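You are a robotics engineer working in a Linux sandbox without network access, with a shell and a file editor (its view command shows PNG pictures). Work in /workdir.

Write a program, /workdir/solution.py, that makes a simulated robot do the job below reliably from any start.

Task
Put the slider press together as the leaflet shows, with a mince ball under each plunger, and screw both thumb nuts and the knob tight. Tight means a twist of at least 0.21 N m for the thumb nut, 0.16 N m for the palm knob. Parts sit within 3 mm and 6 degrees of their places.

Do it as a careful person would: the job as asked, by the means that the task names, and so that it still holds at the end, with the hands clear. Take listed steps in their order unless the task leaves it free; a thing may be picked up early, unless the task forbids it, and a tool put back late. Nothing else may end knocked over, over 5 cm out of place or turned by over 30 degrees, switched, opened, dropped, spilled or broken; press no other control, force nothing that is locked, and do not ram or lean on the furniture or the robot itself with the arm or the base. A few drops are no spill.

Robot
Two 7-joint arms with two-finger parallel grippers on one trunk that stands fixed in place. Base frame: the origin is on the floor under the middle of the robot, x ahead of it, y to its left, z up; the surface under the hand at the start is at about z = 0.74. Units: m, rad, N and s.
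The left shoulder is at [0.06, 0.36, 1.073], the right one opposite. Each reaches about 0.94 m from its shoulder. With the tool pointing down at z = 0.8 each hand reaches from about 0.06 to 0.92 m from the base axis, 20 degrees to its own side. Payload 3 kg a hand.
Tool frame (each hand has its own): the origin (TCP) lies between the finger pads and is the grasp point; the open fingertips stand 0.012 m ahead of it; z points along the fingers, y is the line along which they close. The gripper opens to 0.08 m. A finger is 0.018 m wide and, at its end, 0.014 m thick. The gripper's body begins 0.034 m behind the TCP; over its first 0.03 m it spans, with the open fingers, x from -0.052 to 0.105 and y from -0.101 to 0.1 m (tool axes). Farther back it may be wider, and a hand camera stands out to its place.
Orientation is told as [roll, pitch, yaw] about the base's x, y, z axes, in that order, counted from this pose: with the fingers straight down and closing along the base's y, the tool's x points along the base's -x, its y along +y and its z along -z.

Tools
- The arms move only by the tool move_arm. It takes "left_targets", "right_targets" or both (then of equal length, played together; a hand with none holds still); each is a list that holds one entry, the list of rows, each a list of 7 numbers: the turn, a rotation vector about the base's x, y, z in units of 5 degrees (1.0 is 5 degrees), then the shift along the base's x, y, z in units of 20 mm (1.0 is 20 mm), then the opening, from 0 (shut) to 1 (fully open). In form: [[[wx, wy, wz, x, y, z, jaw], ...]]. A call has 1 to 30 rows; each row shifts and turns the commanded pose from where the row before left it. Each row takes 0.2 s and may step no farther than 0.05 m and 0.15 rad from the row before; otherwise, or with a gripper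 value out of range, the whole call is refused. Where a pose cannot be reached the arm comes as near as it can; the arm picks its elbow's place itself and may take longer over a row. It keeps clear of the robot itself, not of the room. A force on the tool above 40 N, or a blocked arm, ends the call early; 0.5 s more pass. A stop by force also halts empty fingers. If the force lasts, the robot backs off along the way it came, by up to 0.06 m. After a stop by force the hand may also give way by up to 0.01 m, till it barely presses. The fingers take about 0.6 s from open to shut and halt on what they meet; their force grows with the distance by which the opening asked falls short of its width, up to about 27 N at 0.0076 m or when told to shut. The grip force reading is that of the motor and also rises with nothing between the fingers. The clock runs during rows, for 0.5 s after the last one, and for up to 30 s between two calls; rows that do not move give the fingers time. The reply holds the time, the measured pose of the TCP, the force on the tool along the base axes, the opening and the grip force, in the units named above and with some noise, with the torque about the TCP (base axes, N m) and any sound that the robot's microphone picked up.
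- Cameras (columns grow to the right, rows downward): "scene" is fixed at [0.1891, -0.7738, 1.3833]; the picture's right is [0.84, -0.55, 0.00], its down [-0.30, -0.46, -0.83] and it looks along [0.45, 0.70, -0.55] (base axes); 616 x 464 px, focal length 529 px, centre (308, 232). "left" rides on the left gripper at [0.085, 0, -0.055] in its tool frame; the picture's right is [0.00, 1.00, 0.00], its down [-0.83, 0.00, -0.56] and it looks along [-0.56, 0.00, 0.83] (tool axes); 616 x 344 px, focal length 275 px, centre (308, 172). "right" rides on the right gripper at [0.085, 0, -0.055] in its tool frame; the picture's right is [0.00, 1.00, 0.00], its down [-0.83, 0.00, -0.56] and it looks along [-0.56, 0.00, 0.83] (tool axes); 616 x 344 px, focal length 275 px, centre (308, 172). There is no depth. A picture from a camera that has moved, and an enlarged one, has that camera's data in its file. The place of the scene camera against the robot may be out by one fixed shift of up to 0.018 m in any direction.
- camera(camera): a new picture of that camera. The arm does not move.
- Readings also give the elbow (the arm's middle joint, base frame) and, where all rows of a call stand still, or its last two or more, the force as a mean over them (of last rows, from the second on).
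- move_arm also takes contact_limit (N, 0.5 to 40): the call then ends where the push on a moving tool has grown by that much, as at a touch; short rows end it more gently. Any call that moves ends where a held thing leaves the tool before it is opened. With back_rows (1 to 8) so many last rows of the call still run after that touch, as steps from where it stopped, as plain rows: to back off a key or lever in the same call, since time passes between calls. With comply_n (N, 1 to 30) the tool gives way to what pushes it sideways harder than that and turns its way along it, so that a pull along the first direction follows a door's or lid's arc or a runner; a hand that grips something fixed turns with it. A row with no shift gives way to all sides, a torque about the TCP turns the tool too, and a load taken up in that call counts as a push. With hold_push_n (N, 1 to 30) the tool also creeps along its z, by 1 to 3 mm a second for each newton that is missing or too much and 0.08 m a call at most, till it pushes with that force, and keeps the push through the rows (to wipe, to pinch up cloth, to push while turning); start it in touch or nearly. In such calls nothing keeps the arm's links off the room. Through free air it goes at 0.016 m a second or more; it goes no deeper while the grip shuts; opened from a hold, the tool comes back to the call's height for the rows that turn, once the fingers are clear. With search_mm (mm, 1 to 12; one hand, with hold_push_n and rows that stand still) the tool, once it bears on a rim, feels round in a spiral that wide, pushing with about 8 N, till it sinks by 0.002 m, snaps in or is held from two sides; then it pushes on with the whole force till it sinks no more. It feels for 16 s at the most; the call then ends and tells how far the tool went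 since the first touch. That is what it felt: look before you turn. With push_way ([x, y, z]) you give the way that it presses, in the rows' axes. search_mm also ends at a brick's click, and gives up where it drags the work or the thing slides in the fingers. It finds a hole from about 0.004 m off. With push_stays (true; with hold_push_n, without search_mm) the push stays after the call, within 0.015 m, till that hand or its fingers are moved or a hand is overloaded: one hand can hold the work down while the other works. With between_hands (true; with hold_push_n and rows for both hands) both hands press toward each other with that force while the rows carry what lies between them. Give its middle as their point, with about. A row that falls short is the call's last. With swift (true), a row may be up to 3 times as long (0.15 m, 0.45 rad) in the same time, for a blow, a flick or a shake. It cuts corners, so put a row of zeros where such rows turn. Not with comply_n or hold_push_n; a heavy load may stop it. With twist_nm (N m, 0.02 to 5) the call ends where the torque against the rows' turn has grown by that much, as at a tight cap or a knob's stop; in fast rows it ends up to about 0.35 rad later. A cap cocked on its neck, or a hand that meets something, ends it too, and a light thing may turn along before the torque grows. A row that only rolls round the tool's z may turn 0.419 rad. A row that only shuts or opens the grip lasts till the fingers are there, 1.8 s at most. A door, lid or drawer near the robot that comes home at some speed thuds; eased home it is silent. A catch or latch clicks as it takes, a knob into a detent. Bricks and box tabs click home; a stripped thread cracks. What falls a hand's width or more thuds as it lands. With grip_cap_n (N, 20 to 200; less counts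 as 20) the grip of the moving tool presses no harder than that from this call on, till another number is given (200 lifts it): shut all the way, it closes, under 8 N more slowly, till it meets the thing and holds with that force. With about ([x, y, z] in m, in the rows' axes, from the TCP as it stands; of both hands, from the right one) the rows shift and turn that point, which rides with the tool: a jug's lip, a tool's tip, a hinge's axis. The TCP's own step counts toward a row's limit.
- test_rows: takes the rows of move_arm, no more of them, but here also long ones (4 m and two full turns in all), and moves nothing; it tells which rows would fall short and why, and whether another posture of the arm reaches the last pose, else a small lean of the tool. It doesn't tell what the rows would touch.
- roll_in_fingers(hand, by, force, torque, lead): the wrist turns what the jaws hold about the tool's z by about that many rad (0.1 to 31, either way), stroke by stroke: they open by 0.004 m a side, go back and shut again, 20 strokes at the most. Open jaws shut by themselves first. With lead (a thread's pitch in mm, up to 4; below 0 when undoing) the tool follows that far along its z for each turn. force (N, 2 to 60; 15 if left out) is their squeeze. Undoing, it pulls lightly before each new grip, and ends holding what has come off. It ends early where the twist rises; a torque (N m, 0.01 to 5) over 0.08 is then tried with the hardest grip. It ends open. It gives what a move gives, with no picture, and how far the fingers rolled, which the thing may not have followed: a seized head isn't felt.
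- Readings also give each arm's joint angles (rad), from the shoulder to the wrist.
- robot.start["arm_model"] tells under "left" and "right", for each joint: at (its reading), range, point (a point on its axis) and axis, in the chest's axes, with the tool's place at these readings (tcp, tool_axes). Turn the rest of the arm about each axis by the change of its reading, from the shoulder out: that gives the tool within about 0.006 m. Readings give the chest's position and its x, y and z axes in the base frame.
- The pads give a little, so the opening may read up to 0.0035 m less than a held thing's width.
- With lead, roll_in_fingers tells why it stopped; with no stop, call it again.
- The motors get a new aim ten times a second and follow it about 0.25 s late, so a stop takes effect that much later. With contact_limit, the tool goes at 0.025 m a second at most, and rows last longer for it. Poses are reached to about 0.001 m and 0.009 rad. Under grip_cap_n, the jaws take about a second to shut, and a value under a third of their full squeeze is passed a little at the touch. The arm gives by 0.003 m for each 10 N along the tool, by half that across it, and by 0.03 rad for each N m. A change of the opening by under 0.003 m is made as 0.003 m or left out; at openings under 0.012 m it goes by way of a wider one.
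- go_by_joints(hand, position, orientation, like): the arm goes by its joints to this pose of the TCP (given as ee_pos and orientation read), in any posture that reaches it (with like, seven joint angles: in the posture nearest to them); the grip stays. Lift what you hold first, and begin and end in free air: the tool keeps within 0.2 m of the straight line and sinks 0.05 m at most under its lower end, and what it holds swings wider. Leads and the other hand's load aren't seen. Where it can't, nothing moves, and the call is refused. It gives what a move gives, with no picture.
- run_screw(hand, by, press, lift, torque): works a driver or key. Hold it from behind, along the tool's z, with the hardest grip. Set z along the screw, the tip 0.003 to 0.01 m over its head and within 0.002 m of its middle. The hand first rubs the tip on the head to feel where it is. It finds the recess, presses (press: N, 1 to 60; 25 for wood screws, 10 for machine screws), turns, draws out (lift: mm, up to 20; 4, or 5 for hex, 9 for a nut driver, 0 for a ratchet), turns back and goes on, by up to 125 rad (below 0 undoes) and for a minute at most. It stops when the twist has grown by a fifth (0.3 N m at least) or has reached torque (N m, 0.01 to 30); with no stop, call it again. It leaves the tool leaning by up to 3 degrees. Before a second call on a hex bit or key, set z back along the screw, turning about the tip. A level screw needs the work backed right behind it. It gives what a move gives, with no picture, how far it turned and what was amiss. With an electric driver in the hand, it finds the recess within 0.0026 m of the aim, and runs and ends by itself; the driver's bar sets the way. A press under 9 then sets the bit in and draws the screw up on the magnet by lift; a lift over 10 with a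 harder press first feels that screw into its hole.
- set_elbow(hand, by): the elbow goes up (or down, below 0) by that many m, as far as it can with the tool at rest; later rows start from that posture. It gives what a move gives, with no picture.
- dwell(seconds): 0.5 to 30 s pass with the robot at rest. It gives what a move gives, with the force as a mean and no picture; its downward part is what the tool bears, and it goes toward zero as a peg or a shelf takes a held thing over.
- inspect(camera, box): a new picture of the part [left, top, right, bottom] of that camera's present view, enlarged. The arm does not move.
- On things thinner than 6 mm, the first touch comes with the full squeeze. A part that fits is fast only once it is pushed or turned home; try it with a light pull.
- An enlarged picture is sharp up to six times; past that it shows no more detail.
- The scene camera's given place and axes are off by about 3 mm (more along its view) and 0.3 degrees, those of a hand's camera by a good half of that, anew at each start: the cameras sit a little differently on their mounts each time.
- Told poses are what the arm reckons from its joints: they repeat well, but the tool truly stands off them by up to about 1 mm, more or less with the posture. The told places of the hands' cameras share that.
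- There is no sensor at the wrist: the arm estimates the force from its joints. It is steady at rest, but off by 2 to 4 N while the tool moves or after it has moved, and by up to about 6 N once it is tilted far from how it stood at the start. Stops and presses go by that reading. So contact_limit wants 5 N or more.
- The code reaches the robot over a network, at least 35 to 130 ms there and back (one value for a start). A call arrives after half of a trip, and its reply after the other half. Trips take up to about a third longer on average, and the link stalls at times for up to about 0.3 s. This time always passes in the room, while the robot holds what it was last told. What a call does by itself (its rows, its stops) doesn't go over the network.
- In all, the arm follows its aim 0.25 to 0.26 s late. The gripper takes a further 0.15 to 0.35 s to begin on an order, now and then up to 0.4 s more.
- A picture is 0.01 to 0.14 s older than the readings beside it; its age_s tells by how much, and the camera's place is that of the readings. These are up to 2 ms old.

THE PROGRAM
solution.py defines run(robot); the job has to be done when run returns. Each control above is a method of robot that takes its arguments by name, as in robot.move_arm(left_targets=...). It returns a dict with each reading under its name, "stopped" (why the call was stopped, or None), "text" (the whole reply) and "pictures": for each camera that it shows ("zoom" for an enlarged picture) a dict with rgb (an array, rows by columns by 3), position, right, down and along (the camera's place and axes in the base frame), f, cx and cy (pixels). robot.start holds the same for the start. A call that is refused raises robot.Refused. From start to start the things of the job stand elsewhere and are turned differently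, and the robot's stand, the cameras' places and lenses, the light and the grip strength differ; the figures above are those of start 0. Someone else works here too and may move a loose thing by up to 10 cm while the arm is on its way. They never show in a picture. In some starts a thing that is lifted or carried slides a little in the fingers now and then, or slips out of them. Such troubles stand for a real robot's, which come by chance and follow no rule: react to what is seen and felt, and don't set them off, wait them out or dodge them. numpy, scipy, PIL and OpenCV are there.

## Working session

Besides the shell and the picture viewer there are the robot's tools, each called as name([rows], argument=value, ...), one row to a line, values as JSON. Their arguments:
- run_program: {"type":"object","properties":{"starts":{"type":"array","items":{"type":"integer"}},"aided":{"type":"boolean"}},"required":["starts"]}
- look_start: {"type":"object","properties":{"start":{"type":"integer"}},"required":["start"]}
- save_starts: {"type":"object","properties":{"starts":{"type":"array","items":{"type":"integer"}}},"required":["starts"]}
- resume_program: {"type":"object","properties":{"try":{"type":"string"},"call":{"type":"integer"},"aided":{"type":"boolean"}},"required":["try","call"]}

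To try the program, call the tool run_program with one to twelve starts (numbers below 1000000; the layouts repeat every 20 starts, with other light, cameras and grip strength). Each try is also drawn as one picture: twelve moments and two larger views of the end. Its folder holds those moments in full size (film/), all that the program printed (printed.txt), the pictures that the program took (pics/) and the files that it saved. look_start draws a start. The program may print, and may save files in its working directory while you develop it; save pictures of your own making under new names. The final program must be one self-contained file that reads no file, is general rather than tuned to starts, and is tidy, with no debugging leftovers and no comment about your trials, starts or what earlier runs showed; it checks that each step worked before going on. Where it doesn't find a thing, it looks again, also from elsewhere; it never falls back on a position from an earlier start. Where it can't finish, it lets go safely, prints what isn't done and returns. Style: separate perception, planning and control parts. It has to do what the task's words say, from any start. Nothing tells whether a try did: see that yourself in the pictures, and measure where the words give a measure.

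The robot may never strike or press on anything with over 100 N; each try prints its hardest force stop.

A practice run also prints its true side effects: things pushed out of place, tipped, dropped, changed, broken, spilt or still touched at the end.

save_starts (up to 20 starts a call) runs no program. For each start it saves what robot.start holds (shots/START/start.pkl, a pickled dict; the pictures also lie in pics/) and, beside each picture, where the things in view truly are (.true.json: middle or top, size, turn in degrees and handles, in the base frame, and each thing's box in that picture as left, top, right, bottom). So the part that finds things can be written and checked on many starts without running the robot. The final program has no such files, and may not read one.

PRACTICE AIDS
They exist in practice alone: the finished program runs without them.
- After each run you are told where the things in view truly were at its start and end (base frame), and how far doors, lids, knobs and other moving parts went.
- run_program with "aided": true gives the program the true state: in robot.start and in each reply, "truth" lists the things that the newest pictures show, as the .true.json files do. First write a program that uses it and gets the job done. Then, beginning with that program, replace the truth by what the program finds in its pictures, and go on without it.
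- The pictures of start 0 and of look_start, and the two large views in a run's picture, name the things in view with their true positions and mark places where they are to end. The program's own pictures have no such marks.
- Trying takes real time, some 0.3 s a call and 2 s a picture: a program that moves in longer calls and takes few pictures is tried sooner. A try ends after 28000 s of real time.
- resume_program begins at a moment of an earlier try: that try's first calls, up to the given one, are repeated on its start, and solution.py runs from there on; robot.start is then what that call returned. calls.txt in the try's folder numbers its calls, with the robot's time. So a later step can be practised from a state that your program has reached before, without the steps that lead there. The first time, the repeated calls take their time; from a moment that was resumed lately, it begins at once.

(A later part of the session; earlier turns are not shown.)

```bash
cd /workdir; cat src/70_control.py src/80_handling.py
```

```text
# ======================================================================================
# Control: one arm, its fingers and its camera
# ======================================================================================

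class Mishap(Exception):
    """A step went otherwise than planned; the job takes stock and goes on."""


class Link:
    """The robot, with its newest readings."""
    MOST_ROWS = 30

    def __init__(self, robot):
        self.robot, self.readings = robot, robot.start

    def call(self, name, **arguments):
        try:
            reply = getattr(self.robot, name)(**arguments)
        except self.robot.Refused as refusal:
            raise Mishap(f"{name} was refused: {refusal}") from refusal
        if any(f"{hand}_ee_pos" in reply for hand in HANDS):
            self.readings = {**self.readings, **reply}
        return reply

    def play(self, rows_by_hand, **options):
        """Runs equally long lists of rows; returns why they were stopped, or None."""
        for first in range(0, max(map(len, rows_by_hand.values())), self.MOST_ROWS):
            targets = {f"{hand}_targets": [rows[first:first + self.MOST_ROWS]] for hand, rows in rows_by_hand.items()}
            stopped = self.call("move_arm", **targets, **options).get("stopped")
            if stopped:
                return stopped
        return None


class Arm:
    """Poses of the tool are those that its camera tells, since parts are measured by that camera.

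    The joints' reckoning differs from that by an offset that changes slowly with the posture.
    """

    def __init__(self, link, hand):
        self.link, self.hand, self.reach = link, hand, Reach(hand)
        self.jaw, self.load = 1.0, None
        self.offset, self.correction, self.calibrated = Pose(), Pose(), False
        self.aim = self.reckoned
        picture = link.robot.start["pictures"][hand]
        self.mount = self.reckoned.inverse() @ camera_pose(picture)
        if np.linalg.norm(self.mount.p - CAMERA_PLACE) < 5 * MM:
            self.mount.p = CAMERA_PLACE
        self.focal, self.size = picture["f"], np.array(picture["rgb"].shape[1::-1])

    def reading(self, name):
        return self.link.readings[f"{self.hand}_{name}"]

    @property
    def reckoned(self):
        axes = Rotation.from_euler("xyz", self.reading("orientation")).as_matrix()
        return Pose(self.reading("ee_pos"), axes @ TOOL_DOWN)

    @property
    def tool(self):
        return self.reckoned @ self.offset

    @property
    def gap(self):
        return self.reading("finger_gap")

    def holds_load(self):
        return abs(self.gap - self.load.gap) < (1.4 if self.load.kind is BALL else 5) * MM

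    def rows_through(self, corners, step, pauses=True):
        """move_arm's rows from the commanded pose through the tool's poses, and where they end."""
        poses = [self.aim]
        for corner in corners:
            corner = corner @ self.offset.inverse()
            if len(poses) == 1 or distance(poses[-1], corner) > 0.1 * MM:
                pause = poses[-1:] if pauses and len(poses) > 1 else []
                poses += pause + between(self.reach, poses[-1], corner, step)
        rows = [[*(rotvec_of(b.R @ a.R.T) / (5 * DEG)).tolist(), *((b.p - a.p) / 0.02).tolist(), self.jaw]
                for a, b in zip(poses, poses[1:])]
        return rows, poses[-1]

    def arrived(self, end, stopped):
        """Notes the commanded pose after a call; tells whether the arm got there."""
        there = not stopped and distance(self.reckoned, end) < 6 * MM
        self.aim = end if there else self.reckoned
        return there

    def run(self, corners, step, pauses=True, **options):
        rows, end = self.rows_through(corners, step, pauses)
        return self.arrived(end, self.link.play({self.hand: rows}, **options))

    def move(self, *corners, step=0.036):
        if not self.run(corners, step):
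            raise Mishap(f"the {self.hand} arm did not get where it was sent")

    def feel_down(self, z, step=0.005):
        """Lowers the tool slowly to this height or till it touches; returns how far above it is."""
        self.run([(self.aim @ self.offset).raised(z - self.tool.p[2])], step, contact_limit=6)
        return self.tool.p[2] - z

    def line_up(self, pose, drop=0.002, arm_length=0.0, tries=4):
        """Comes onto the upright line through the pose more exactly than one move does.

        Each try makes up for half of the last one's miss, and goes a little lower to keep the
        joints moving. A miss in yaw counts as the way of a point arm_length out.
        """
        self.move(pose.raised((tries + 2) * drop), pose.raised(tries * drop), step=0.015)
        for _ in range(tries):
            aside, turned = (pose.p - self.tool.p)[:2], wrap(tool_yaw(pose) - tool_yaw(self.tool))
            if np.hypot(np.linalg.norm(aside), arm_length * turned) < 0.5 * MM:
                break
            step = np.array([*aside / 2, -drop, 0, 0, turned / 2 * (arm_length > 0)])
            self.move((self.aim @ self.offset).twisted(step), step=0.015)

    def twist_down(self, z, axis_point):
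        """Turns the tool to and fro under a light push that gives way sideways, till it is down at
        this height or sinks no more; returns how far above it is.
        """
        rows = [[0, 0, 1.5 * way, 0, 0, 0, self.jaw] for way in [1] * 3 + [-1] * 6 + [1] * 3]
        for _ in range(4):
            before = self.tool
            self.link.play({self.hand: rows}, hold_push_n=4, comply_n=1, push_way=[0, 0, -1],
                           about=[*(axis_point - before.p)[:2].tolist(), 0])
            self.aim = self.reckoned
            if self.tool.p[2] < z + 1 * MM or self.tool.p[2] > before.p[2] - 0.3 * MM:
                break
        return self.tool.p[2] - z

    def can_follow(self, corners):
        rows, _ = self.rows_through(corners, 0.15)
        return "every row is in reach" in self.link.call("test_rows", **{f"{self.hand}_targets": [rows]})["text"]

    def want_opening(self, opening):
        """The fingers go to this opening during the next move."""
        self.jaw = min(opening / FULL_OPENING, 1.0)

    def set_fingers(self, opening):
        self.want_opening(opening)
        self.arrived(self.aim, self.link.play({self.hand: [[0.0] * 6 + [self.jaw]]}))

    def pinch(self, width, force):
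        """Closes on something soft, a little further each time, till it is held with about this force."""
        opening = width
        while opening > width - 6 * MM:
            self.set_fingers(opening)
            lack = force - self.reading("grasp_force")
            if lack < 1.5:
                return
            self.set_fingers(opening + 4 * MM)
            opening -= min(0.4 * lack, 1.5) * MM

    def roll(self, by, torque, lead):
        """Screws in what lies between the fingers; returns why it stopped, or None."""
        reply = self.link.call("roll_in_fingers", hand=self.hand, by=by, force=15, torque=torque, lead=lead)
        self.aim = self.reckoned
        self.want_opening(self.gap)
        return reply.get("stopped")

    def keep_elbow_up(self):
        """An elbow that has swung outwards could meet the wall."""
        outwards = self.reach.side * np.cross(UP, heading(self.reach.bearing(self.reach.wrist(self.tool))))
        if (np.array(self.reading("elbow")) - self.reach.shoulder) @ outwards > 0.035:
            self.link.call("set_elbow", hand=self.hand, by=0.2)
            self.aim = self.reckoned

    def _view(self, picture):
        view = View(picture, self.hand, self.mount, self.gap, self.correction)
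        self.offset = self.reckoned.inverse() @ view.tool
        return view

    def glance(self):
        return self._view(self.link.call("camera", camera=self.hand)["pictures"][self.hand])

    def close_up(self, points, margin=0.006):
        """An enlarged picture that takes in the points."""
        local = (self.tool @ self.mount).local(points)
        depths = np.maximum(local[:, 2:], 0.02)
        pixels = np.clip(self.size / 2 + self.focal * local[:, :2] / depths, 0, self.size)
        extent = np.ptp(pixels, axis=0) + 2 * self.focal * margin / depths.mean()
        box = self.size * np.clip(np.max(extent / self.size), 1 / 6, 1)
        corner = np.clip((pixels.min(0) + pixels.max(0) - box) / 2, 0, self.size - box)
        if box[0] > 0.9 * self.size[0]:
            return self.glance()
        reply = self.link.call("inspect", camera=self.hand, box=[int(v) for v in (*corner, *(corner + box))])
        return self._view(reply["pictures"]["zoom"])

    def aimed_at(self, point, length, axes):
        """The tool's pose with these axes at which the camera looks at the point from that far."""
        return Pose(point - axes @ (self.mount.p + length * self.mount.axis), axes)


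def move_both(arms, poses):
    """Moves both arms at once, each straight to its pose."""
    ways = [arm.rows_through([pose], 0.04) for arm, pose in zip(arms, poses)]
    count = max(len(rows) for rows, _ in ways)
    stopped = arms[0].link.play({arm.hand: rows + [[0.0] * 6 + [arm.jaw]] * (count - len(rows))
                                 for arm, (rows, _) in zip(arms, ways)})
    for arm, (_, end) in zip(arms, ways):
        arm.arrived(end, stopped)
        arm.keep_elbow_up()
    if stopped:
        raise Mishap(f"the arms were stopped: {stopped}")


# ======================================================================================
# Control: taking a part, putting it down and fitting it
# ======================================================================================

BALL_GRIP_FORCE = 5.0
TWISTED_IN = (BUSH, NUT, KNOB)  # these jam when they are pushed straight
THREADS = {NUT: (1.25, 0.32), KNOB: (1.25, 0.25)}  # pitch in mm, and the twist to stop at


class Handler:
    """Handles parts with one hand at a time, and keeps the scene up to date with that."""

    def __init__(self, arms, scene):
        self.arms, self.scene = arms, scene

    def planner(self):
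        return Planner(self.scene, [arm.reach for arm in self.arms])

    def travel(self, arm, goal, opening=None):
        """Sends the other hand to rest, and this one over everything to the goal."""
        obstacles = Obstacles(self.scene)
        for other in self.arms:
            if other is not arm and distance(other.tool, other.reach.rest) > 0.02:
                other.move(*route(other.reach, obstacles, other.tool, other.reach.rest, other.gap, other.load))
                other.keep_elbow_up()
        corners = route(arm.reach, obstacles, arm.tool, goal, max(arm.gap, opening or 0), arm.load)
        if not arm.can_follow(corners):
            arm.reach.failed.append(goal)
            raise Mishap(f"the {arm.hand} arm cannot follow its way")
        if opening:
            arm.want_opening(opening)
        arm.move(*corners)
        arm.keep_elbow_up()

    def look_from(self, arm, spots, *clouds, opening=None, margin=0.012):
        """Close pictures of the clouds from the tool's poses, lifted as far as they need be."""
        obstacles, gap = Obstacles(self.scene), opening or arm.gap

        def is_clear(tool):
            room = arm.load and obstacles.load_clearance(arm.load.carried(tool))
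            return min(obstacles.hand_clearance(arm.reach, tool, gap), 1 if room is None else room) > 0.008

        spots = [spot for spot in spots if arm.reach.slack(spot) > 0] or spots[:1]
        rise = next((rise for rise in np.arange(0, 0.16, 0.01)
                     if len(spots) == 1 or all(is_clear(spot.raised(rise)) for spot in spots)), 0.16)
        self.travel(arm, spots[0].raised(rise), opening)
        views = []
        for spot in spots:
            if views:
                arm.move(spot.raised(rise), step=0.025)
            views += [arm.close_up(points, margin) for points in clouds]
        return [view.behind(arm.load.carried(view.tool)) if arm.load else view for view in views]

    def refit(self, thing, views, grasp, reach, spins=1):
        """Measures a thing anew; returns the grasp moved along with it."""
        around = self.scene.neighbours(thing)
        lift = (0.2 if thing.kind is BALL else 1.2) * MM
        fit = fit_part([view.among(around) for view in views], thing, reach, lift, spins)
        if fit.support < (0.25 if thing.kind is BALL else 0.4):
            raise Mishap(f"the {thing.kind.name} is not where it was")
        motion, thing.pose = motion_between(thing.kind, thing.pose, fit.pose), fit.pose
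        return motion @ grasp

    def take(self, way):
        """Takes the thing and lifts it a little; returns the arm."""
        arm, thing, kind = self.arms[HANDS.index(way.reach.hand)], way.thing, way.thing.kind
        thing.pose = way.pose
        top = max(thing.cloud()[:, 2].max(), way.grasp.p[2])
        hover = way.grasp.at_height(top + 0.05)
        spots = either_side(hover, 0.03) if kind is SPRING else [hover]
        views = self.look_from(arm, spots, thing.cloud(), opening=way.opening, margin=0.015)
        grasp = self.refit(thing, views, way.grasp, 8 * MM, spins=12)
        arm.move(grasp.at_height(arm.tool.p[2]), grasp.at_height(top + 0.02), step=0.02)
        if arm.feel_down(grasp.p[2]) > 3 * MM:
            raise Mishap(f"the fingers met something beside the {kind.name}")
        grasp = self.refit(thing, views + [arm.close_up(thing.cloud())], grasp, 4 * MM)
        if distance(arm.tool, grasp, 0.02) > 1.3 * MM:
            arm.line_up(grasp, drop=0, tries=1)
        self.grip(arm, thing, way.opening)
        arm.move(arm.tool.raised(0.02), step=0.01)
        return arm

    def grip(self, arm, thing, opening):
        kind = thing.kind
        if kind is BALL:
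            arm.pinch(kind.width - 1.5 * MM, BALL_GRIP_FORCE)
        else:
            arm.set_fingers(0.0)
        if not -4 * MM < arm.gap - kind.width < 3 * MM or arm.reading("grasp_force") < 3:
            arm.set_fingers(opening)
            raise Mishap(f"the fingers did not close on the {kind.name}")
        view = arm.close_up(thing.cloud())
        grip = view.tool.inverse() @ thing.pose
        grip = grip.shifted([0, -grip.apply(kind.height / 2 * UP)[1], 0]) if kind is BALL else fit_held(
            view, kind, grip, may_have_slid=False).pose
        arm.load = Load(kind, grip, arm.gap, fit_held(view, kind, grip, may_have_slid=False))
        self.scene.loose = self.scene.without(thing).loose

    def watch_load(self, arm):
        """Checks that the part is still in the fingers, and follows it where it has slid."""
        load = arm.load
        for _ in range(3):
            if not arm.holds_load():
                raise Mishap(f"the {load.kind.name} slipped out of the fingers")
            if not load.follow(arm.close_up(load.carried(arm.tool).cloud(), margin=0.01)):
                return

    def let_go(self, arm):
        """Opens the fingers and lifts them off the part; returns the part as it was left."""
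        thing = arm.load.carried(arm.tool)
        arm.set_fingers(opening_to_leave(thing.kind))
        arm.load = None
        arm.move(arm.tool.at_height(max(thing.cloud()[:, 2].max(), arm.tool.p[2]) + 0.035), step=0.015)
        return thing

    def put_down(self, arm, pose):
        """Leaves the part on the table."""
        load = arm.load
        stance = pose and self.planner().stance(arm.reach, load.kind, load.grip, pose)[0]
        if stance is None:
            raise Mishap(f"there is no room to put the {load.kind.name} down")
        pose = stance @ load.grip
        self.travel(arm, stance.raised(0.025))
        self.watch_load(arm)
        arm.move(load.tool_for(pose.raised(0.015)), step=0.01)
        if arm.feel_down(load.tool_for(pose).p[2] - (0 if load.kind is BALL else 1 * MM), step=0.003) > 5 * MM:
            arm.move(stance.raised(0.04), step=0.015)
            raise Mishap(f"something is in the way of the {load.kind.name}")
        thing = self.let_go(arm)
        self.scene.loose.append(thing)
        self.refit(thing, [arm.close_up(thing.cloud(), margin=0.015)], stance, 8 * MM, spins=12)

    def locate(self, arm, place, tool):
        """Measures from close by what the part has to be lined up with."""
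        scene, wide = self.scene, place.mouth < 0.1
        body, extent = landmark(place, scene.base)
        spots = [tool.raised(0.04), tool] if wide else either_side(tool, 0.035)
        own = {BALL: RING, PLUNGER: RING, KNOB: BAR}.get(place.kind)
        around = [thing for thing in scene.fitted()
                  if thing.kind is not own or np.linalg.norm((thing.pose.p - place.pose(scene.base).p)[:2]) > 0.02]
        views = self.look_from(arm, spots, extent, margin=0.008)
        fit = fit_landmark([view.among(around) for view in views], body, scene.base)
        if fit.support < 0.35:
            raise Mishap(f"the place for the {place.kind.name} is not where it was")
        scene.base = fit.pose

    def locate_posts(self, arm):
        """Measures the base by the tops of both posts."""
        scene = self.scene
        across = scene.base.yaw + np.pi / 2
        middle = Pose(scene.base.apply((BASE.height + 0.075) * UP), tool_axes(wrap(across, np.pi)))
        tops = [scene.base.apply(box_corners(np.array([[x - 0.02, -0.02, 0.125], [x + 0.02, 0.02, BASE.height]])))
                for x in (-POST_X, POST_X)]
        views = self.look_from(arm, either_side(middle, 0.05), *tops, margin=0.004)
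        fit = fit_landmark([view.among(scene.fitted()) for view in views], POSTS, scene.base)
        if fit.support < 0.35:
            raise Mishap("the posts are not where they were")
        scene.base = fit.pose

    def insert(self, arm, place):
        """Brings the part to its place and lowers it till it is home."""
        scene, load, kind = self.scene, arm.load, place.kind
        end = place.pose(scene.base, place.release_height(load.grip))
        stance, _ = self.planner().stance(arm.reach, kind, load.grip, end)
        if stance is None:
            raise Mishap(f"there is no room to fit the {kind.name}")
        spin = (scene.base.inverse() @ stance @ load.grip).yaw

        def tool_at(height, nudge=(0, 0)):
            return load.tool_for(place.pose(scene.base, height, spin).shifted([*nudge, 0]))

        for attempt, nudge in enumerate(np.array([(0, 0), (0, 0), (1, 0), (-1, 0), (0, 1), (0, -1)]) * 1.2 * MM):
            if kind is BAR:
                self.travel(arm, tool_at(place.mouth + 0.017))
            elif attempt < 2:
                self.locate(arm, place, tool_at(place.mouth + 0.022))
            self.watch_load(arm)
            arm.line_up(tool_at(place.mouth + 0.003, nudge))
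            if kind is BAR and arm.feel_down(tool_at(place.stop + 0.018).p[2]) < 2.5 * MM:
                arm.line_up(tool_at(place.stop + 0.002), arm_length=POST_X)
            end = tool_at(place.release_height(load.grip)).p[2]
            short = arm.feel_down(end)
            if kind in TWISTED_IN and short > 1.5 * MM and arm.holds_load():
                short = arm.twist_down(end, load.carried(arm.tool).middle)
            if short < 2.5 * MM:
                return
            arm.move(arm.tool.at_height(tool_at(place.mouth + 0.017).p[2]), step=0.01)
        raise Mishap(f"the {kind.name} does not go into its place")

    def screw_tight(self, arm, place):
        """Turns the nut or knob that stands on its thread till it is tight."""
        kind = place.kind
        pitch, twist = THREADS[kind]
        foot = arm.load.carried(arm.tool).pose.p[2]
        centred = Pose(place.pose(self.scene.base).p, tool_axes(tool_yaw(arm.tool))).at_height(foot + kind.hold)
        if distance(arm.tool, centred, 0.02) > 1.2 * MM:
            arm.set_fingers(opening_to_leave(kind))
            arm.line_up(centred, drop=0)
        why = None
        for _ in range(6):
            why = why or arm.roll(31, twist, pitch)
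        arm.load.grip = arm.tool.inverse() @ place.pose(self.scene.base)
        if "torque asked for" not in str(why):
            self.let_go(arm)
            raise Mishap(f"the {kind.name} did not come tight: {why}")

    def seated(self, arm, place, thing):
        """Whether a picture shows the part in its place; the thing's pose is brought up to date."""
        scene, kind = self.scene, place.kind
        if kind in THREADS:
            return True
        thing.pose = place.pose(scene.base, spin=(scene.base.inverse() @ thing.pose).yaw)
        view = arm.close_up(thing.cloud(), margin=0.008).among(scene.neighbours(thing))
        if kind is BALL:
            if not shows_mince(view, thing.pose.apply(kind.height * UP)):
                raise Mishap("no ball shows in the ring")
            return True
        fit = fit_part([view], thing, 5 * MM, spins=12, tilt=3 * DEG)
        if fit.support < 0.35:
            raise Mishap(f"the {kind.name} does not show in its place")
        middle, thing.pose = thing.middle, fit.pose
        return np.linalg.norm(thing.middle - middle) < 3 * MM and thing.pose.tilt < 5 * DEG

    def fit(self, way, place):
        arm = self.arms[HANDS.index(way.reach.hand)]
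        if place.kind is BAR:
            self.locate_posts(arm)
        self.take(way)
        self.insert(arm, place)
        if place.kind in THREADS:
            self.screw_tight(arm, place)
        thing = self.let_go(arm)
        self.seated(arm, place, thing)
        self.scene.done.append(place)
```

```bash
cd /workdir; cat src/60_planning.py src/62_choosing.py src/90_job.py
```

```text
# ======================================================================================
# Planning: how a hand can stand, and the way from pose to pose
# ======================================================================================

TOOL_DOWN = np.diag([-1.0, 1.0, -1.0])
FULL_OPENING = 0.08
AMPLE_ROOM = 0.015


def tool_axes(yaw, lean=0.0):
    """Fingers down, turned by yaw; a lean above 0 lifts the camera's side of the hand."""
    return turn(yaw * UP) @ turn([0, lean, 0]) @ TOOL_DOWN


def tool_yaw(tool):
    return np.arctan2(-tool.R[0, 1], tool.R[1, 1])


def lean_of(tool):
    return np.pi - tool.tilt


def hand_boxes(gap):
    """The hand as boxes (low corner, high corner) in the tool's frame."""
    g = gap / 2 / MM
    fingers = [[(-9, g, -8), (9, g + 14, 12)], [(-10, g, -17), (10, g + 21, -8)], [(-11, g, -36), (11, g + 27, -17)]]
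    fingers += [[(a[0], -b[1], a[2]), (b[0], -a[1], b[2])] for a, b in fingers]
    return MM * np.array(fingers + [[(-31, -102, -105), (31, 102, -34)], [(-52, -18, -82), (-28, 18, -43)],
                                    [(28, -8, -80), (80, 8, -48)], [(69, -24, -85), (113, 24, -45)],
                                    [(-32, -32, -165), (32, 90, -108)]])


def outside_boxes(points, boxes):
    """How far each point lies outside each box, along each axis."""
    return np.maximum(boxes[:, 0] - points[:, None], points[:, None] - boxes[:, 1])


def outside_wrist(points):
    """The same for the round link behind the hand."""
    beside = np.hypot(points[:, 0], points[:, 1]) - 0.045
    return np.stack([beside, np.minimum(beside, 0), np.abs(points[:, 2] + 0.1365) - 0.0285], 1)[:, None]


def least_distance(outside):
    """Below 0 where a point lies inside."""
    return float(np.min(np.linalg.norm(np.maximum(outside, 0), axis=2) + np.minimum(outside.max(2), 0), initial=1.0))


class Reach:
    """What an arm's lengths, its last joint and the other arm at rest allow."""
    WRIST_BACK, WRIST_ASIDE, LONGEST, SHORTEST = 0.2104, 0.088, 0.712, 0.204
    RESTS = {1: np.array([0.42, 0.38, 1.10]), -1: np.array([0.38, -0.50, 1.10])}

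    def __init__(self, hand):
        self.hand, self.side = hand, 1 if hand == "left" else -1
        self.shoulder = np.array([0.06, 0.36 * self.side, 1.073])
        self.rest = Pose(self.RESTS[self.side], tool_axes(0))
        self.failed = []

    def wrist(self, tool):
        back = tool.p - self.WRIST_BACK * tool.axis
        way = self.shoulder - back
        return back + self.WRIST_ASIDE * unit(way - tool.axis * (way @ tool.axis))

    def bearing(self, point):
        return np.arctan2(*(point - self.shoulder)[1::-1])

    def twist(self, tool):
        """The tool's yaw from the arm's own plane, counted up towards the nearer joint stop."""
        return wrap(self.side * (tool_yaw(tool) - self.bearing(tool.p)) + 45 * DEG) - 45 * DEG

    def slack(self, tool):
        """Above 0 where the pose is in reach, in m of the arm's stretch."""
        stretch = np.linalg.norm(self.wrist(tool) - self.shoulder)
        twist = self.twist(tool)
        apart = np.linalg.norm((tool.p - self.RESTS[-self.side])[:2]) - 0.27
        return min(self.LONGEST - stretch, stretch - self.SHORTEST, 100 * DEG - twist, twist + 192 * DEG, apart)

    def within(self, tool):
        """The pose, drawn towards the arm's rest as far as it must be to lie well in reach."""
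        way = self.rest.at_height(tool.p[2]).p - tool.p
        return next((tool.shifted(share * way) for share in np.arange(0, 1, 0.04)
                     if self.slack(tool.shifted(share * way)) > 0.01), tool)

    def has_failed_near(self, tool):
        return any(distance(tool, pose.at_height(tool.p[2])) < 0.05 for pose in self.failed)


class Obstacles:
    """Everything that a hand and its load have to keep clear of; hands cannot get under the bar."""

    def __init__(self, scene):
        self.room = room = scene.room
        clouds = [thing.cloud() for thing in scene.things()]
        clouds += [thing.cloud()[::3] - depth * UP for thing in scene.fitted() if thing.kind is BAR
                   for depth in np.arange(0.012, BAR_FOOT, 0.012)]
        if room.leaflet is not None:
            up, along = np.meshgrid(np.linspace(0, 1, 22), np.linspace(-0.5, 0.5, 30))
            board = np.stack([LEAFLET_BACK * up, LEAFLET_WIDTH * along, LEAFLET_HEIGHT * up], -1)
            clouds.append(room.leaflet.apply(board.reshape(-1, 3) - [0.004, 0, 0]))
        self.points = np.vstack(clouds)

    def near(self, point, radius):
        return self.points[np.sum((self.points[:, :2] - point[:2]) ** 2, 1) < radius ** 2]

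    def hand_clearance(self, reach, tool, gap, ahead=1.0):
        """The least room round the hand; room ahead of it counts so many times over."""
        boxes = hand_boxes(gap)
        local = tool.local(self.near(tool.p, 0.25))
        local = local[(local[:, 2] < 0.05) & (np.abs(local[:, :2]).max(1) < 0.15)]
        corners = tool.apply(np.vstack([box_corners(box) for box in boxes]))
        x, y, z = self.room.table.local(corners).T
        walls = min(self.room.half[0] - x.max(), self.room.half[1] - y.max(), self.room.half[1] + y.min()) + 0.02
        outside = np.hstack([outside_boxes(local, boxes), outside_wrist(local)]) * [1, 1, ahead]
        return min(least_distance(outside), walls, ahead * z.min(), self._forearm_clearance(reach, tool))

    def _forearm_clearance(self, reach, tool):
        wrist = reach.wrist(tool)
        spine = np.vstack([tool.p - reach.WRIST_BACK * tool.axis, np.linspace(wrist, reach.shoulder + 0.2 * UP, 8)[:4]])
        high = self.points[self.points[:, 2] > spine[:, 2].min() - 0.12]
        return np.linalg.norm(high[:, None] - spine, axis=2).min(initial=1.0) - 0.07

    def load_clearance(self, thing):
        cloud = thing.kind.body.cloud
        local = thing.pose.local(self.near(thing.pose.p, np.abs(cloud).max() + 0.06))
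        return least_distance(outside_boxes(local, np.array([[np.minimum(cloud.min(0), 0), cloud.max(0)]])))


def best_stance(reach, obstacles, tools, gap):
    """Of the tool's poses, the one with the most room round it and the easiest for the arm.

    Returns the pose and its merit, or None and 0 where none will do.
    """
    easy = []
    for tool in tools:
        slack = min(reach.slack(tool.raised(rise)) for rise in (0, 0.1))
        if slack > 0 and lean_of(tool) < 52 * DEG and not reach.has_failed_near(tool):
            strain = 0.1 * abs(reach.twist(tool)) + 0.4 * lean_of(tool) + 0.3 * max(0, 1 - slack / 0.03)
            easy.append((max(1 - strain, 0.1), tool))
    best, best_merit = None, 0.0
    for ease, tool in sorted(easy, key=lambda entry: -entry[0]):
        if ease * AMPLE_ROOM <= best_merit:
            break
        merit = ease * min(obstacles.hand_clearance(reach, tool, gap, ahead=4), AMPLE_ROOM)
        if merit > best_merit:
            best, best_merit = tool, merit
    return best, best_merit


def between(reach, a, b, step):
    """Poses from a to b, the wrist turning the way that its joint allows."""
    sweep = reach.side * (reach.twist(b) - reach.twist(a)) + wrap(reach.bearing(b.p) - reach.bearing(a.p))
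    tilt = rotvec_of(turn(-sweep * UP) @ b.R @ a.R.T)
    angle = abs(sweep) + np.linalg.norm(tilt)
    count = int(max(np.linalg.norm(b.p - a.p) / step, angle / (3.5 * step))) + 1
    return [Pose(a.p + s * (b.p - a.p), turn(s * sweep * UP) @ turn(s * tilt) @ a.R)
            for s in np.arange(1, count + 1) / count]


def route(reach, obstacles, start, goal, gap, load=None):
    """Corners of a way up, across and down: the lowest that keeps clear, else the clearest."""

    def room_along(corners):
        room = 1.0
        for a, b in zip(corners[1:-2], corners[2:-1]):
            for tool in between(reach, a, b, 0.02):
                room = min(room, obstacles.hand_clearance(reach, tool, gap), 0.02 + 3 * reach.slack(tool))
                if load is not None:
                    room = min(room, obstacles.load_clearance(load.carried(tool)))
                if room < best_room:
                    return room
        return room

    heights = np.arange(min(start.p[2], goal.p[2], TABLE_Z + 0.3), TABLE_Z + 0.44, 0.025)
    halfway = between(reach, start, goal, 0.02)
    halfway = halfway[len(halfway) // 2]
    best, best_room = None, -np.inf
    for height, aside in sorted(((h, a) for h in heights for a in (0, -0.08, -0.16, 0.08)),
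                                key=lambda way: way[0] + 1.5 * abs(way[1])):
        across = [start] + [halfway.shifted([aside, 0, 0])] * (aside != 0) + [goal]
        corners = [start] + [pose.at_height(max(pose.p[2], height)) for pose in across] + [goal]
        room = room_along(corners)
        if room > best_room + 1e-3:
            best, best_room = corners, room
        if best_room > 0.012:
            break
    return best[1:]


def either_side(tool, by):
    return [tool.shifted(side * by * tool.R[:, 1]) for side in (1, -1)]


# ======================================================================================
# Planning: where the parts go, which hand takes which, and what has to be moved first
# ======================================================================================

@dataclass(eq=False)
class Place:
    """Where a part belongs on the base. The heights are those of the part's foot.

    It ends at foot, first meets its guide at mouth, and is lowered to stop, or till the TCP is
    at floor.
    """
    kind: Kind
    x: float
    foot: float
    mouth: float
    stop: float
    floor: float

    def pose(self, base, height=None, spin=0.0):
        return base @ upright(self.x, 0, self.foot if height is None else height, spin)

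    def release_height(self, grip):
        return max(self.stop, self.floor - grip.inverse().p[2])


def leaflet_steps():
    """The leaflet's steps in their order, each with its places."""
    seats, posts = [k * SEAT_PITCH for k in (0, -1, 1)], [-POST_X, POST_X]
    steps = [(DISC, seats, 18, 21, 17, 0), (RING, seats, 18, 30, 17, 0), (BALL, seats, 30, 84, 0, 98.5),
             (PLUNGER, seats, 70.5, 84, 71.5, 0), (SPRING, posts, 18, 155, 18, 124),
             (BAR, [0], 116, 155, 116.5, 0), (BUSH, posts, 117.5, 155, 117.5, 0),
             (NUT, posts, 138.5, 155, 147, 0), (KNOB, [0], 129.5, 141.5, 135.5, 0)]
    return [[Place(kind, x, *(np.array(heights) * MM)) for x in xs] for kind, xs, *heights in steps]


def spins_of(kind):
    """The turns about its axis that make no difference to a part."""
    return np.arange(-180, 180, 7.5 if kind.round else 180) * DEG


def opening_to_take(kind):
    return min(kind.width + 0.014, FULL_OPENING)


def opening_to_leave(kind):
    return kind.width + 0.008


def holds(thing):
    """Groups of the tool's poses on a thing, the plainest first, each with the thing's pose.

    Within a group the thing sits alike in the fingers.
    """
    kind, pose = thing.kind, thing.pose
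    if pose.tilt < 45 * DEG:
        for lean in np.array([0, -15, 15, -30, 30, 45]) * DEG:
            point = (kind.hold + 0.004 * abs(np.sin(lean))) * UP
            yield pose, [pose @ Pose(point, tool_axes(spin, lean)) for spin in spins_of(kind)]
        return
    ends = [pose, pose @ Pose(kind.height * UP, turn([np.pi, 0, 0]))]
    yaws = [np.arctan2(end.axis[1], end.axis[0]) for end in ends]
    for end, yaw in zip(ends, yaws):
        lean = 45 * DEG - np.arcsin(end.axis[2])
        yield end, [Pose(end.apply((kind.height - 0.011) * UP) + 0.0055 * UP, tool_axes(yaw, lean))]
    yield pose, [Pose(thing.middle + 0.004 * UP, tool_axes(yaw)) for yaw in yaws]


def rest_poses(thing, xy):
    """Poses in which the thing could be left on the table: upright, or lying as it does."""
    kind, pose = thing.kind, thing.pose
    for turned in np.array([0] if kind.round else [0, 30, -30, 60, -60, 90]) * DEG:
        yield upright(*xy, TABLE_Z, pose.yaw + turned)
    for yaw in np.arange(0, 180, 30) * DEG if pose.tilt > 45 * DEG else ():
        axes = shortest_turn(pose.axis, unit(pose.axis * [1, 1, 0])) @ pose.R
        for flip in (0, np.pi):
            lying = Pose([*xy, TABLE_Z + kind.width / 2], turn((yaw + flip) * UP) @ axes)
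            yield lying @ Pose(-kind.height / 2 * UP)


@dataclass
class Way:
    """How a hand takes a thing: the thing's pose, the tool's, and how good that is."""
    reach: Reach
    thing: Thing
    pose: Pose
    grasp: Pose
    opening: float
    merit: float

    @property
    def grip(self):
        return self.grasp.inverse() @ self.pose


class Planner:
    GOOD = 0.007

    def __init__(self, scene, reaches):
        self.scene, self.reaches = scene, reaches
        self._ways, self._obstacles = {}, {}

    def supposing(self, **changes):
        return Planner(replace(self.scene, **changes), self.reaches)

    def obstacles(self, without=None):
        if without not in self._obstacles:
            self._obstacles[without] = Obstacles(self.scene.without(without))
        return self._obstacles[without]

    def ways_to_take(self, thing):
        """Each hand's ways, from the plainest hold up to the first good one."""
        if thing not in self._ways:
            ways = self._ways[thing] = []
            for reach in self.reaches:
                for pose, tools in holds(thing):
                    for opening in (opening_to_take(thing.kind), thing.kind.width + 0.006):
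                        grasp, merit = best_stance(reach, self.obstacles(thing), tools, opening)
                        merit = min(merit, opening - thing.kind.width - 0.003)
                        if merit > 0.0015:
                            ways.append(Way(reach, thing, pose, grasp, opening, merit))
                            break
                    if merit > self.GOOD and pose.tilt < 45 * DEG:
                        break
        return self._ways[thing]

    def stance(self, reach, kind, grip, pose, without=None):
        """The best pose of the tool that holds a part in this pose, whatever the part's spin."""
        tools = [pose @ upright(0, 0, 0, spin) @ grip.inverse() for spin in spins_of(kind)]
        return best_stance(reach, self.obstacles(without), tools, opening_to_leave(kind))

    def direct_way(self, thing, place):
        """The best way to take the thing straight to the place, or None."""
        best = None
        for way in self.ways_to_take(thing):
            end = place.pose(self.scene.base, place.release_height(way.grip))
            tool, room = self.stance(way.reach, place.kind, way.grip, end, thing)
            if tool is not None and lean_of(tool) < 35 * DEG:
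                across = sum(max(0, -way.reach.side * pose.p[1]) for pose in (way.grasp, tool))
                merit = min(way.merit, 0.010) + 2 * min(room, 0.005) - 0.01 * across - 0.012 * lean_of(tool)
                if best is None or merit > best.merit:
                    best = replace(way, merit=merit)
        return best

    def next_fitting(self, places):
        """Shares the step's loose parts out among its places. Returns a way and its place."""
        things = [thing for thing in self.scene.loose if thing.kind is places[0].kind][:len(places)]
        ways = {(thing, place): self.direct_way(thing, place) for thing in things for place in places}
        pairs = max((list(zip(things, order)) for order in permutations(places, len(things))),
                    key=lambda pairs: sum(ways[pair].merit + 1 for pair in pairs if ways[pair]))
        for pair in sorted(pairs, key=lambda pair: places.index(pair[1])):
            if ways[pair]:
                return ways[pair], pair[1]
        return None

    def free_poses(self, thing):
        """The thing as it could be left on the open table, at spots spread from near to far."""
        grid = np.stack(np.meshgrid(np.arange(0.27, 0.8, 0.02), np.arange(-0.55, 0.5, 0.02)), -1).reshape(-1, 2)
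        obstacles, used = self.obstacles(thing), [(9, 9)]
        for xy in grid[np.argsort(np.linalg.norm(grid - thing.middle[:2], axis=1))]:
            if np.linalg.norm(xy - used, axis=1).min() < 0.05 or len(obstacles.near(xy, 0.025)):
                continue
            for there in (Thing(thing.kind, pose) for pose in rest_poses(thing, xy)):
                if obstacles.load_clearance(there) > 0.018 and self.scene.room.is_open(there.cloud()[:, :2], 0.03).all():
                    used.append(xy)
                    yield there

    def spot_for(self, reach, load, tool):
        """The nearest pose on the table in which the hand can leave what it holds, or None."""
        return next((there.pose for there in self.free_poses(load.carried(tool))
                     if self.stance(reach, load.kind, load.grip, there.pose)[1] > 0.004), None)

    def parking(self, thing, serves):
        """A way to take the thing, and a pose on the table for it that serves; or None.

        serves is asked with the planner and the thing as they would be then.
        """
        ways = sorted(self.ways_to_take(thing), key=lambda way: 0.012 * lean_of(way.grasp) - way.merit)
        for there in self.free_poses(thing) if ways else ():
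            way = next((way for way in ways
                        if self.stance(way.reach, thing.kind, way.grip, there.pose, thing)[1] > 0.004), None)
            if way and serves(self.supposing(loose=self.scene.without(thing).loose + [there]), there):
                return way, there.pose
        return None

    def making_way(self, things, serves, spots=()):
        """A parking move of one of the things that serves, else of what stands near it or the spots."""
        for thing in things:
            if move := self.parking(thing, serves):
                return move
        for thing in things:
            helps = serves if self.ways_to_take(thing) else Planner.ways_to_take
            for other in self.scene.without(thing).loose:
                near = np.linalg.norm(other.middle - [thing.middle, *spots], axis=1).min() < 0.2
                if near and helps(self.supposing(loose=self.scene.without(other).loose), thing):
                    if move := self.parking(other, lambda planner, _: helps(planner, thing)):
                        return move
        return None

    def next_detour(self, places):
        """Where no part can go straight to a place: moves the part, or what is in its way."""
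        def goes_well(planner, thing):
            return any(way and way.merit > 0.005 for way in (planner.direct_way(thing, place) for place in places))

        things = [thing for thing in self.scene.loose if thing.kind is places[0].kind]
        return self.making_way(things, goes_well, [place.pose(self.scene.base).p for place in places])

    def next_rescue(self, steps):
        """Moves a part of a later step that the first of these steps would shut in."""
        def merit(steps_done, thing):
            built = self.scene.done + [place for step in steps_done for place in step]
            ways = self.supposing(loose=[thing], done=built).ways_to_take(thing)
            return max((way.merit - 0.012 * lean_of(way.grasp) for way in ways), default=-1)

        for index, step in enumerate(steps[1:], 1):
            things = [thing for thing in self.scene.loose
                      if thing.kind is step[0].kind and np.linalg.norm(thing.middle - self.scene.base.p) < 0.3
                      and merit(steps[:1], thing) < min(0.004, merit([], thing) - 0.001)]
            if move := self.making_way(things, lambda _, thing: merit(steps[:index], thing) > self.GOOD):
                return move
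        return None


# ======================================================================================
# The job
# ======================================================================================

class Job:
    MOST_MOVES, MOST_MISHAPS_IN_A_ROW = 90, 5

    def __init__(self, robot):
        link = Link(robot)
        self.arms = [Arm(link, hand) for hand in HANDS]
        self.steps, self.done = leaflet_steps(), []
        self.handler, self.surveys = None, 0

    def steps_left(self):
        return [left for step in self.steps if (left := [place for place in step if place not in self.done])]

    def free_hands(self):
        """Puts down what a hand still holds, and takes both hands up out of the way."""
        for arm in self.arms:
            if arm.load and not arm.holds_load():
                arm.set_fingers(opening_to_take(arm.load.kind))
                arm.load = None
            if arm.load:
                arm.move(arm.tool.raised(0.02), step=0.01)
                self.handler.put_down(arm, self.handler.planner().spot_for(arm.reach, arm.load, arm.tool))
            if distance(arm.tool, arm.reach.rest) > 0.02 and self.handler:
                arm.move(*route(arm.reach, Obstacles(self.handler.scene), arm.tool, arm.reach.rest, arm.gap))

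    def take_stock(self):
        self.free_hands()
        for arm in self.arms:
            arm.want_opening(FULL_OPENING)
        self.surveys += 1
        room = self.handler and self.handler.scene.room
        self.handler = Handler(self.arms, survey(self.arms, room, self.done, self.surveys - 1, room and self.handler.scene.base))

    def advance(self):
        """Fits the next part, or moves one so that the work can go on."""
        handler, steps = self.handler, self.steps_left()
        planner, kind = handler.planner(), steps[0][0].kind
        if not any(thing.kind is kind for thing in handler.scene.loose):
            raise Mishap(f"no {kind.name} was found")
        move = planner.next_rescue(steps)
        if not move and (fitting := planner.next_fitting(steps[0])):
            handler.fit(*fitting)
        elif move := move or planner.next_detour(steps[0]):
            way, pose = move
            handler.put_down(handler.take(way), pose)
        else:
            raise Mishap(f"no hand can bring a {kind.name} to its place")

    def work(self):
        mishaps, in_doubt = 0, True
        for _ in range(self.MOST_MOVES):
            if not self.steps_left() or mishaps >= self.MOST_MISHAPS_IN_A_ROW:
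                return
            try:
                if in_doubt:
                    self.take_stock()
                filled, in_doubt = len(self.done), False
                self.advance()
                mishaps *= len(self.done) == filled
            except Mishap as mishap:
                print(f"Looking again: {mishap}.")
                mishaps, in_doubt = mishaps + 1, True


def run(robot):
    job = Job(robot)
    job.work()
    try:
        job.free_hands()
    except Mishap as mishap:
        print(f"The hands are not at rest: {mishap}.")
    missing = [f"{len(step)} x {step[0].kind.name}" for step in job.steps_left()]
    print("Not fitted: " + ", ".join(missing) if missing else "The press is put together.")
```

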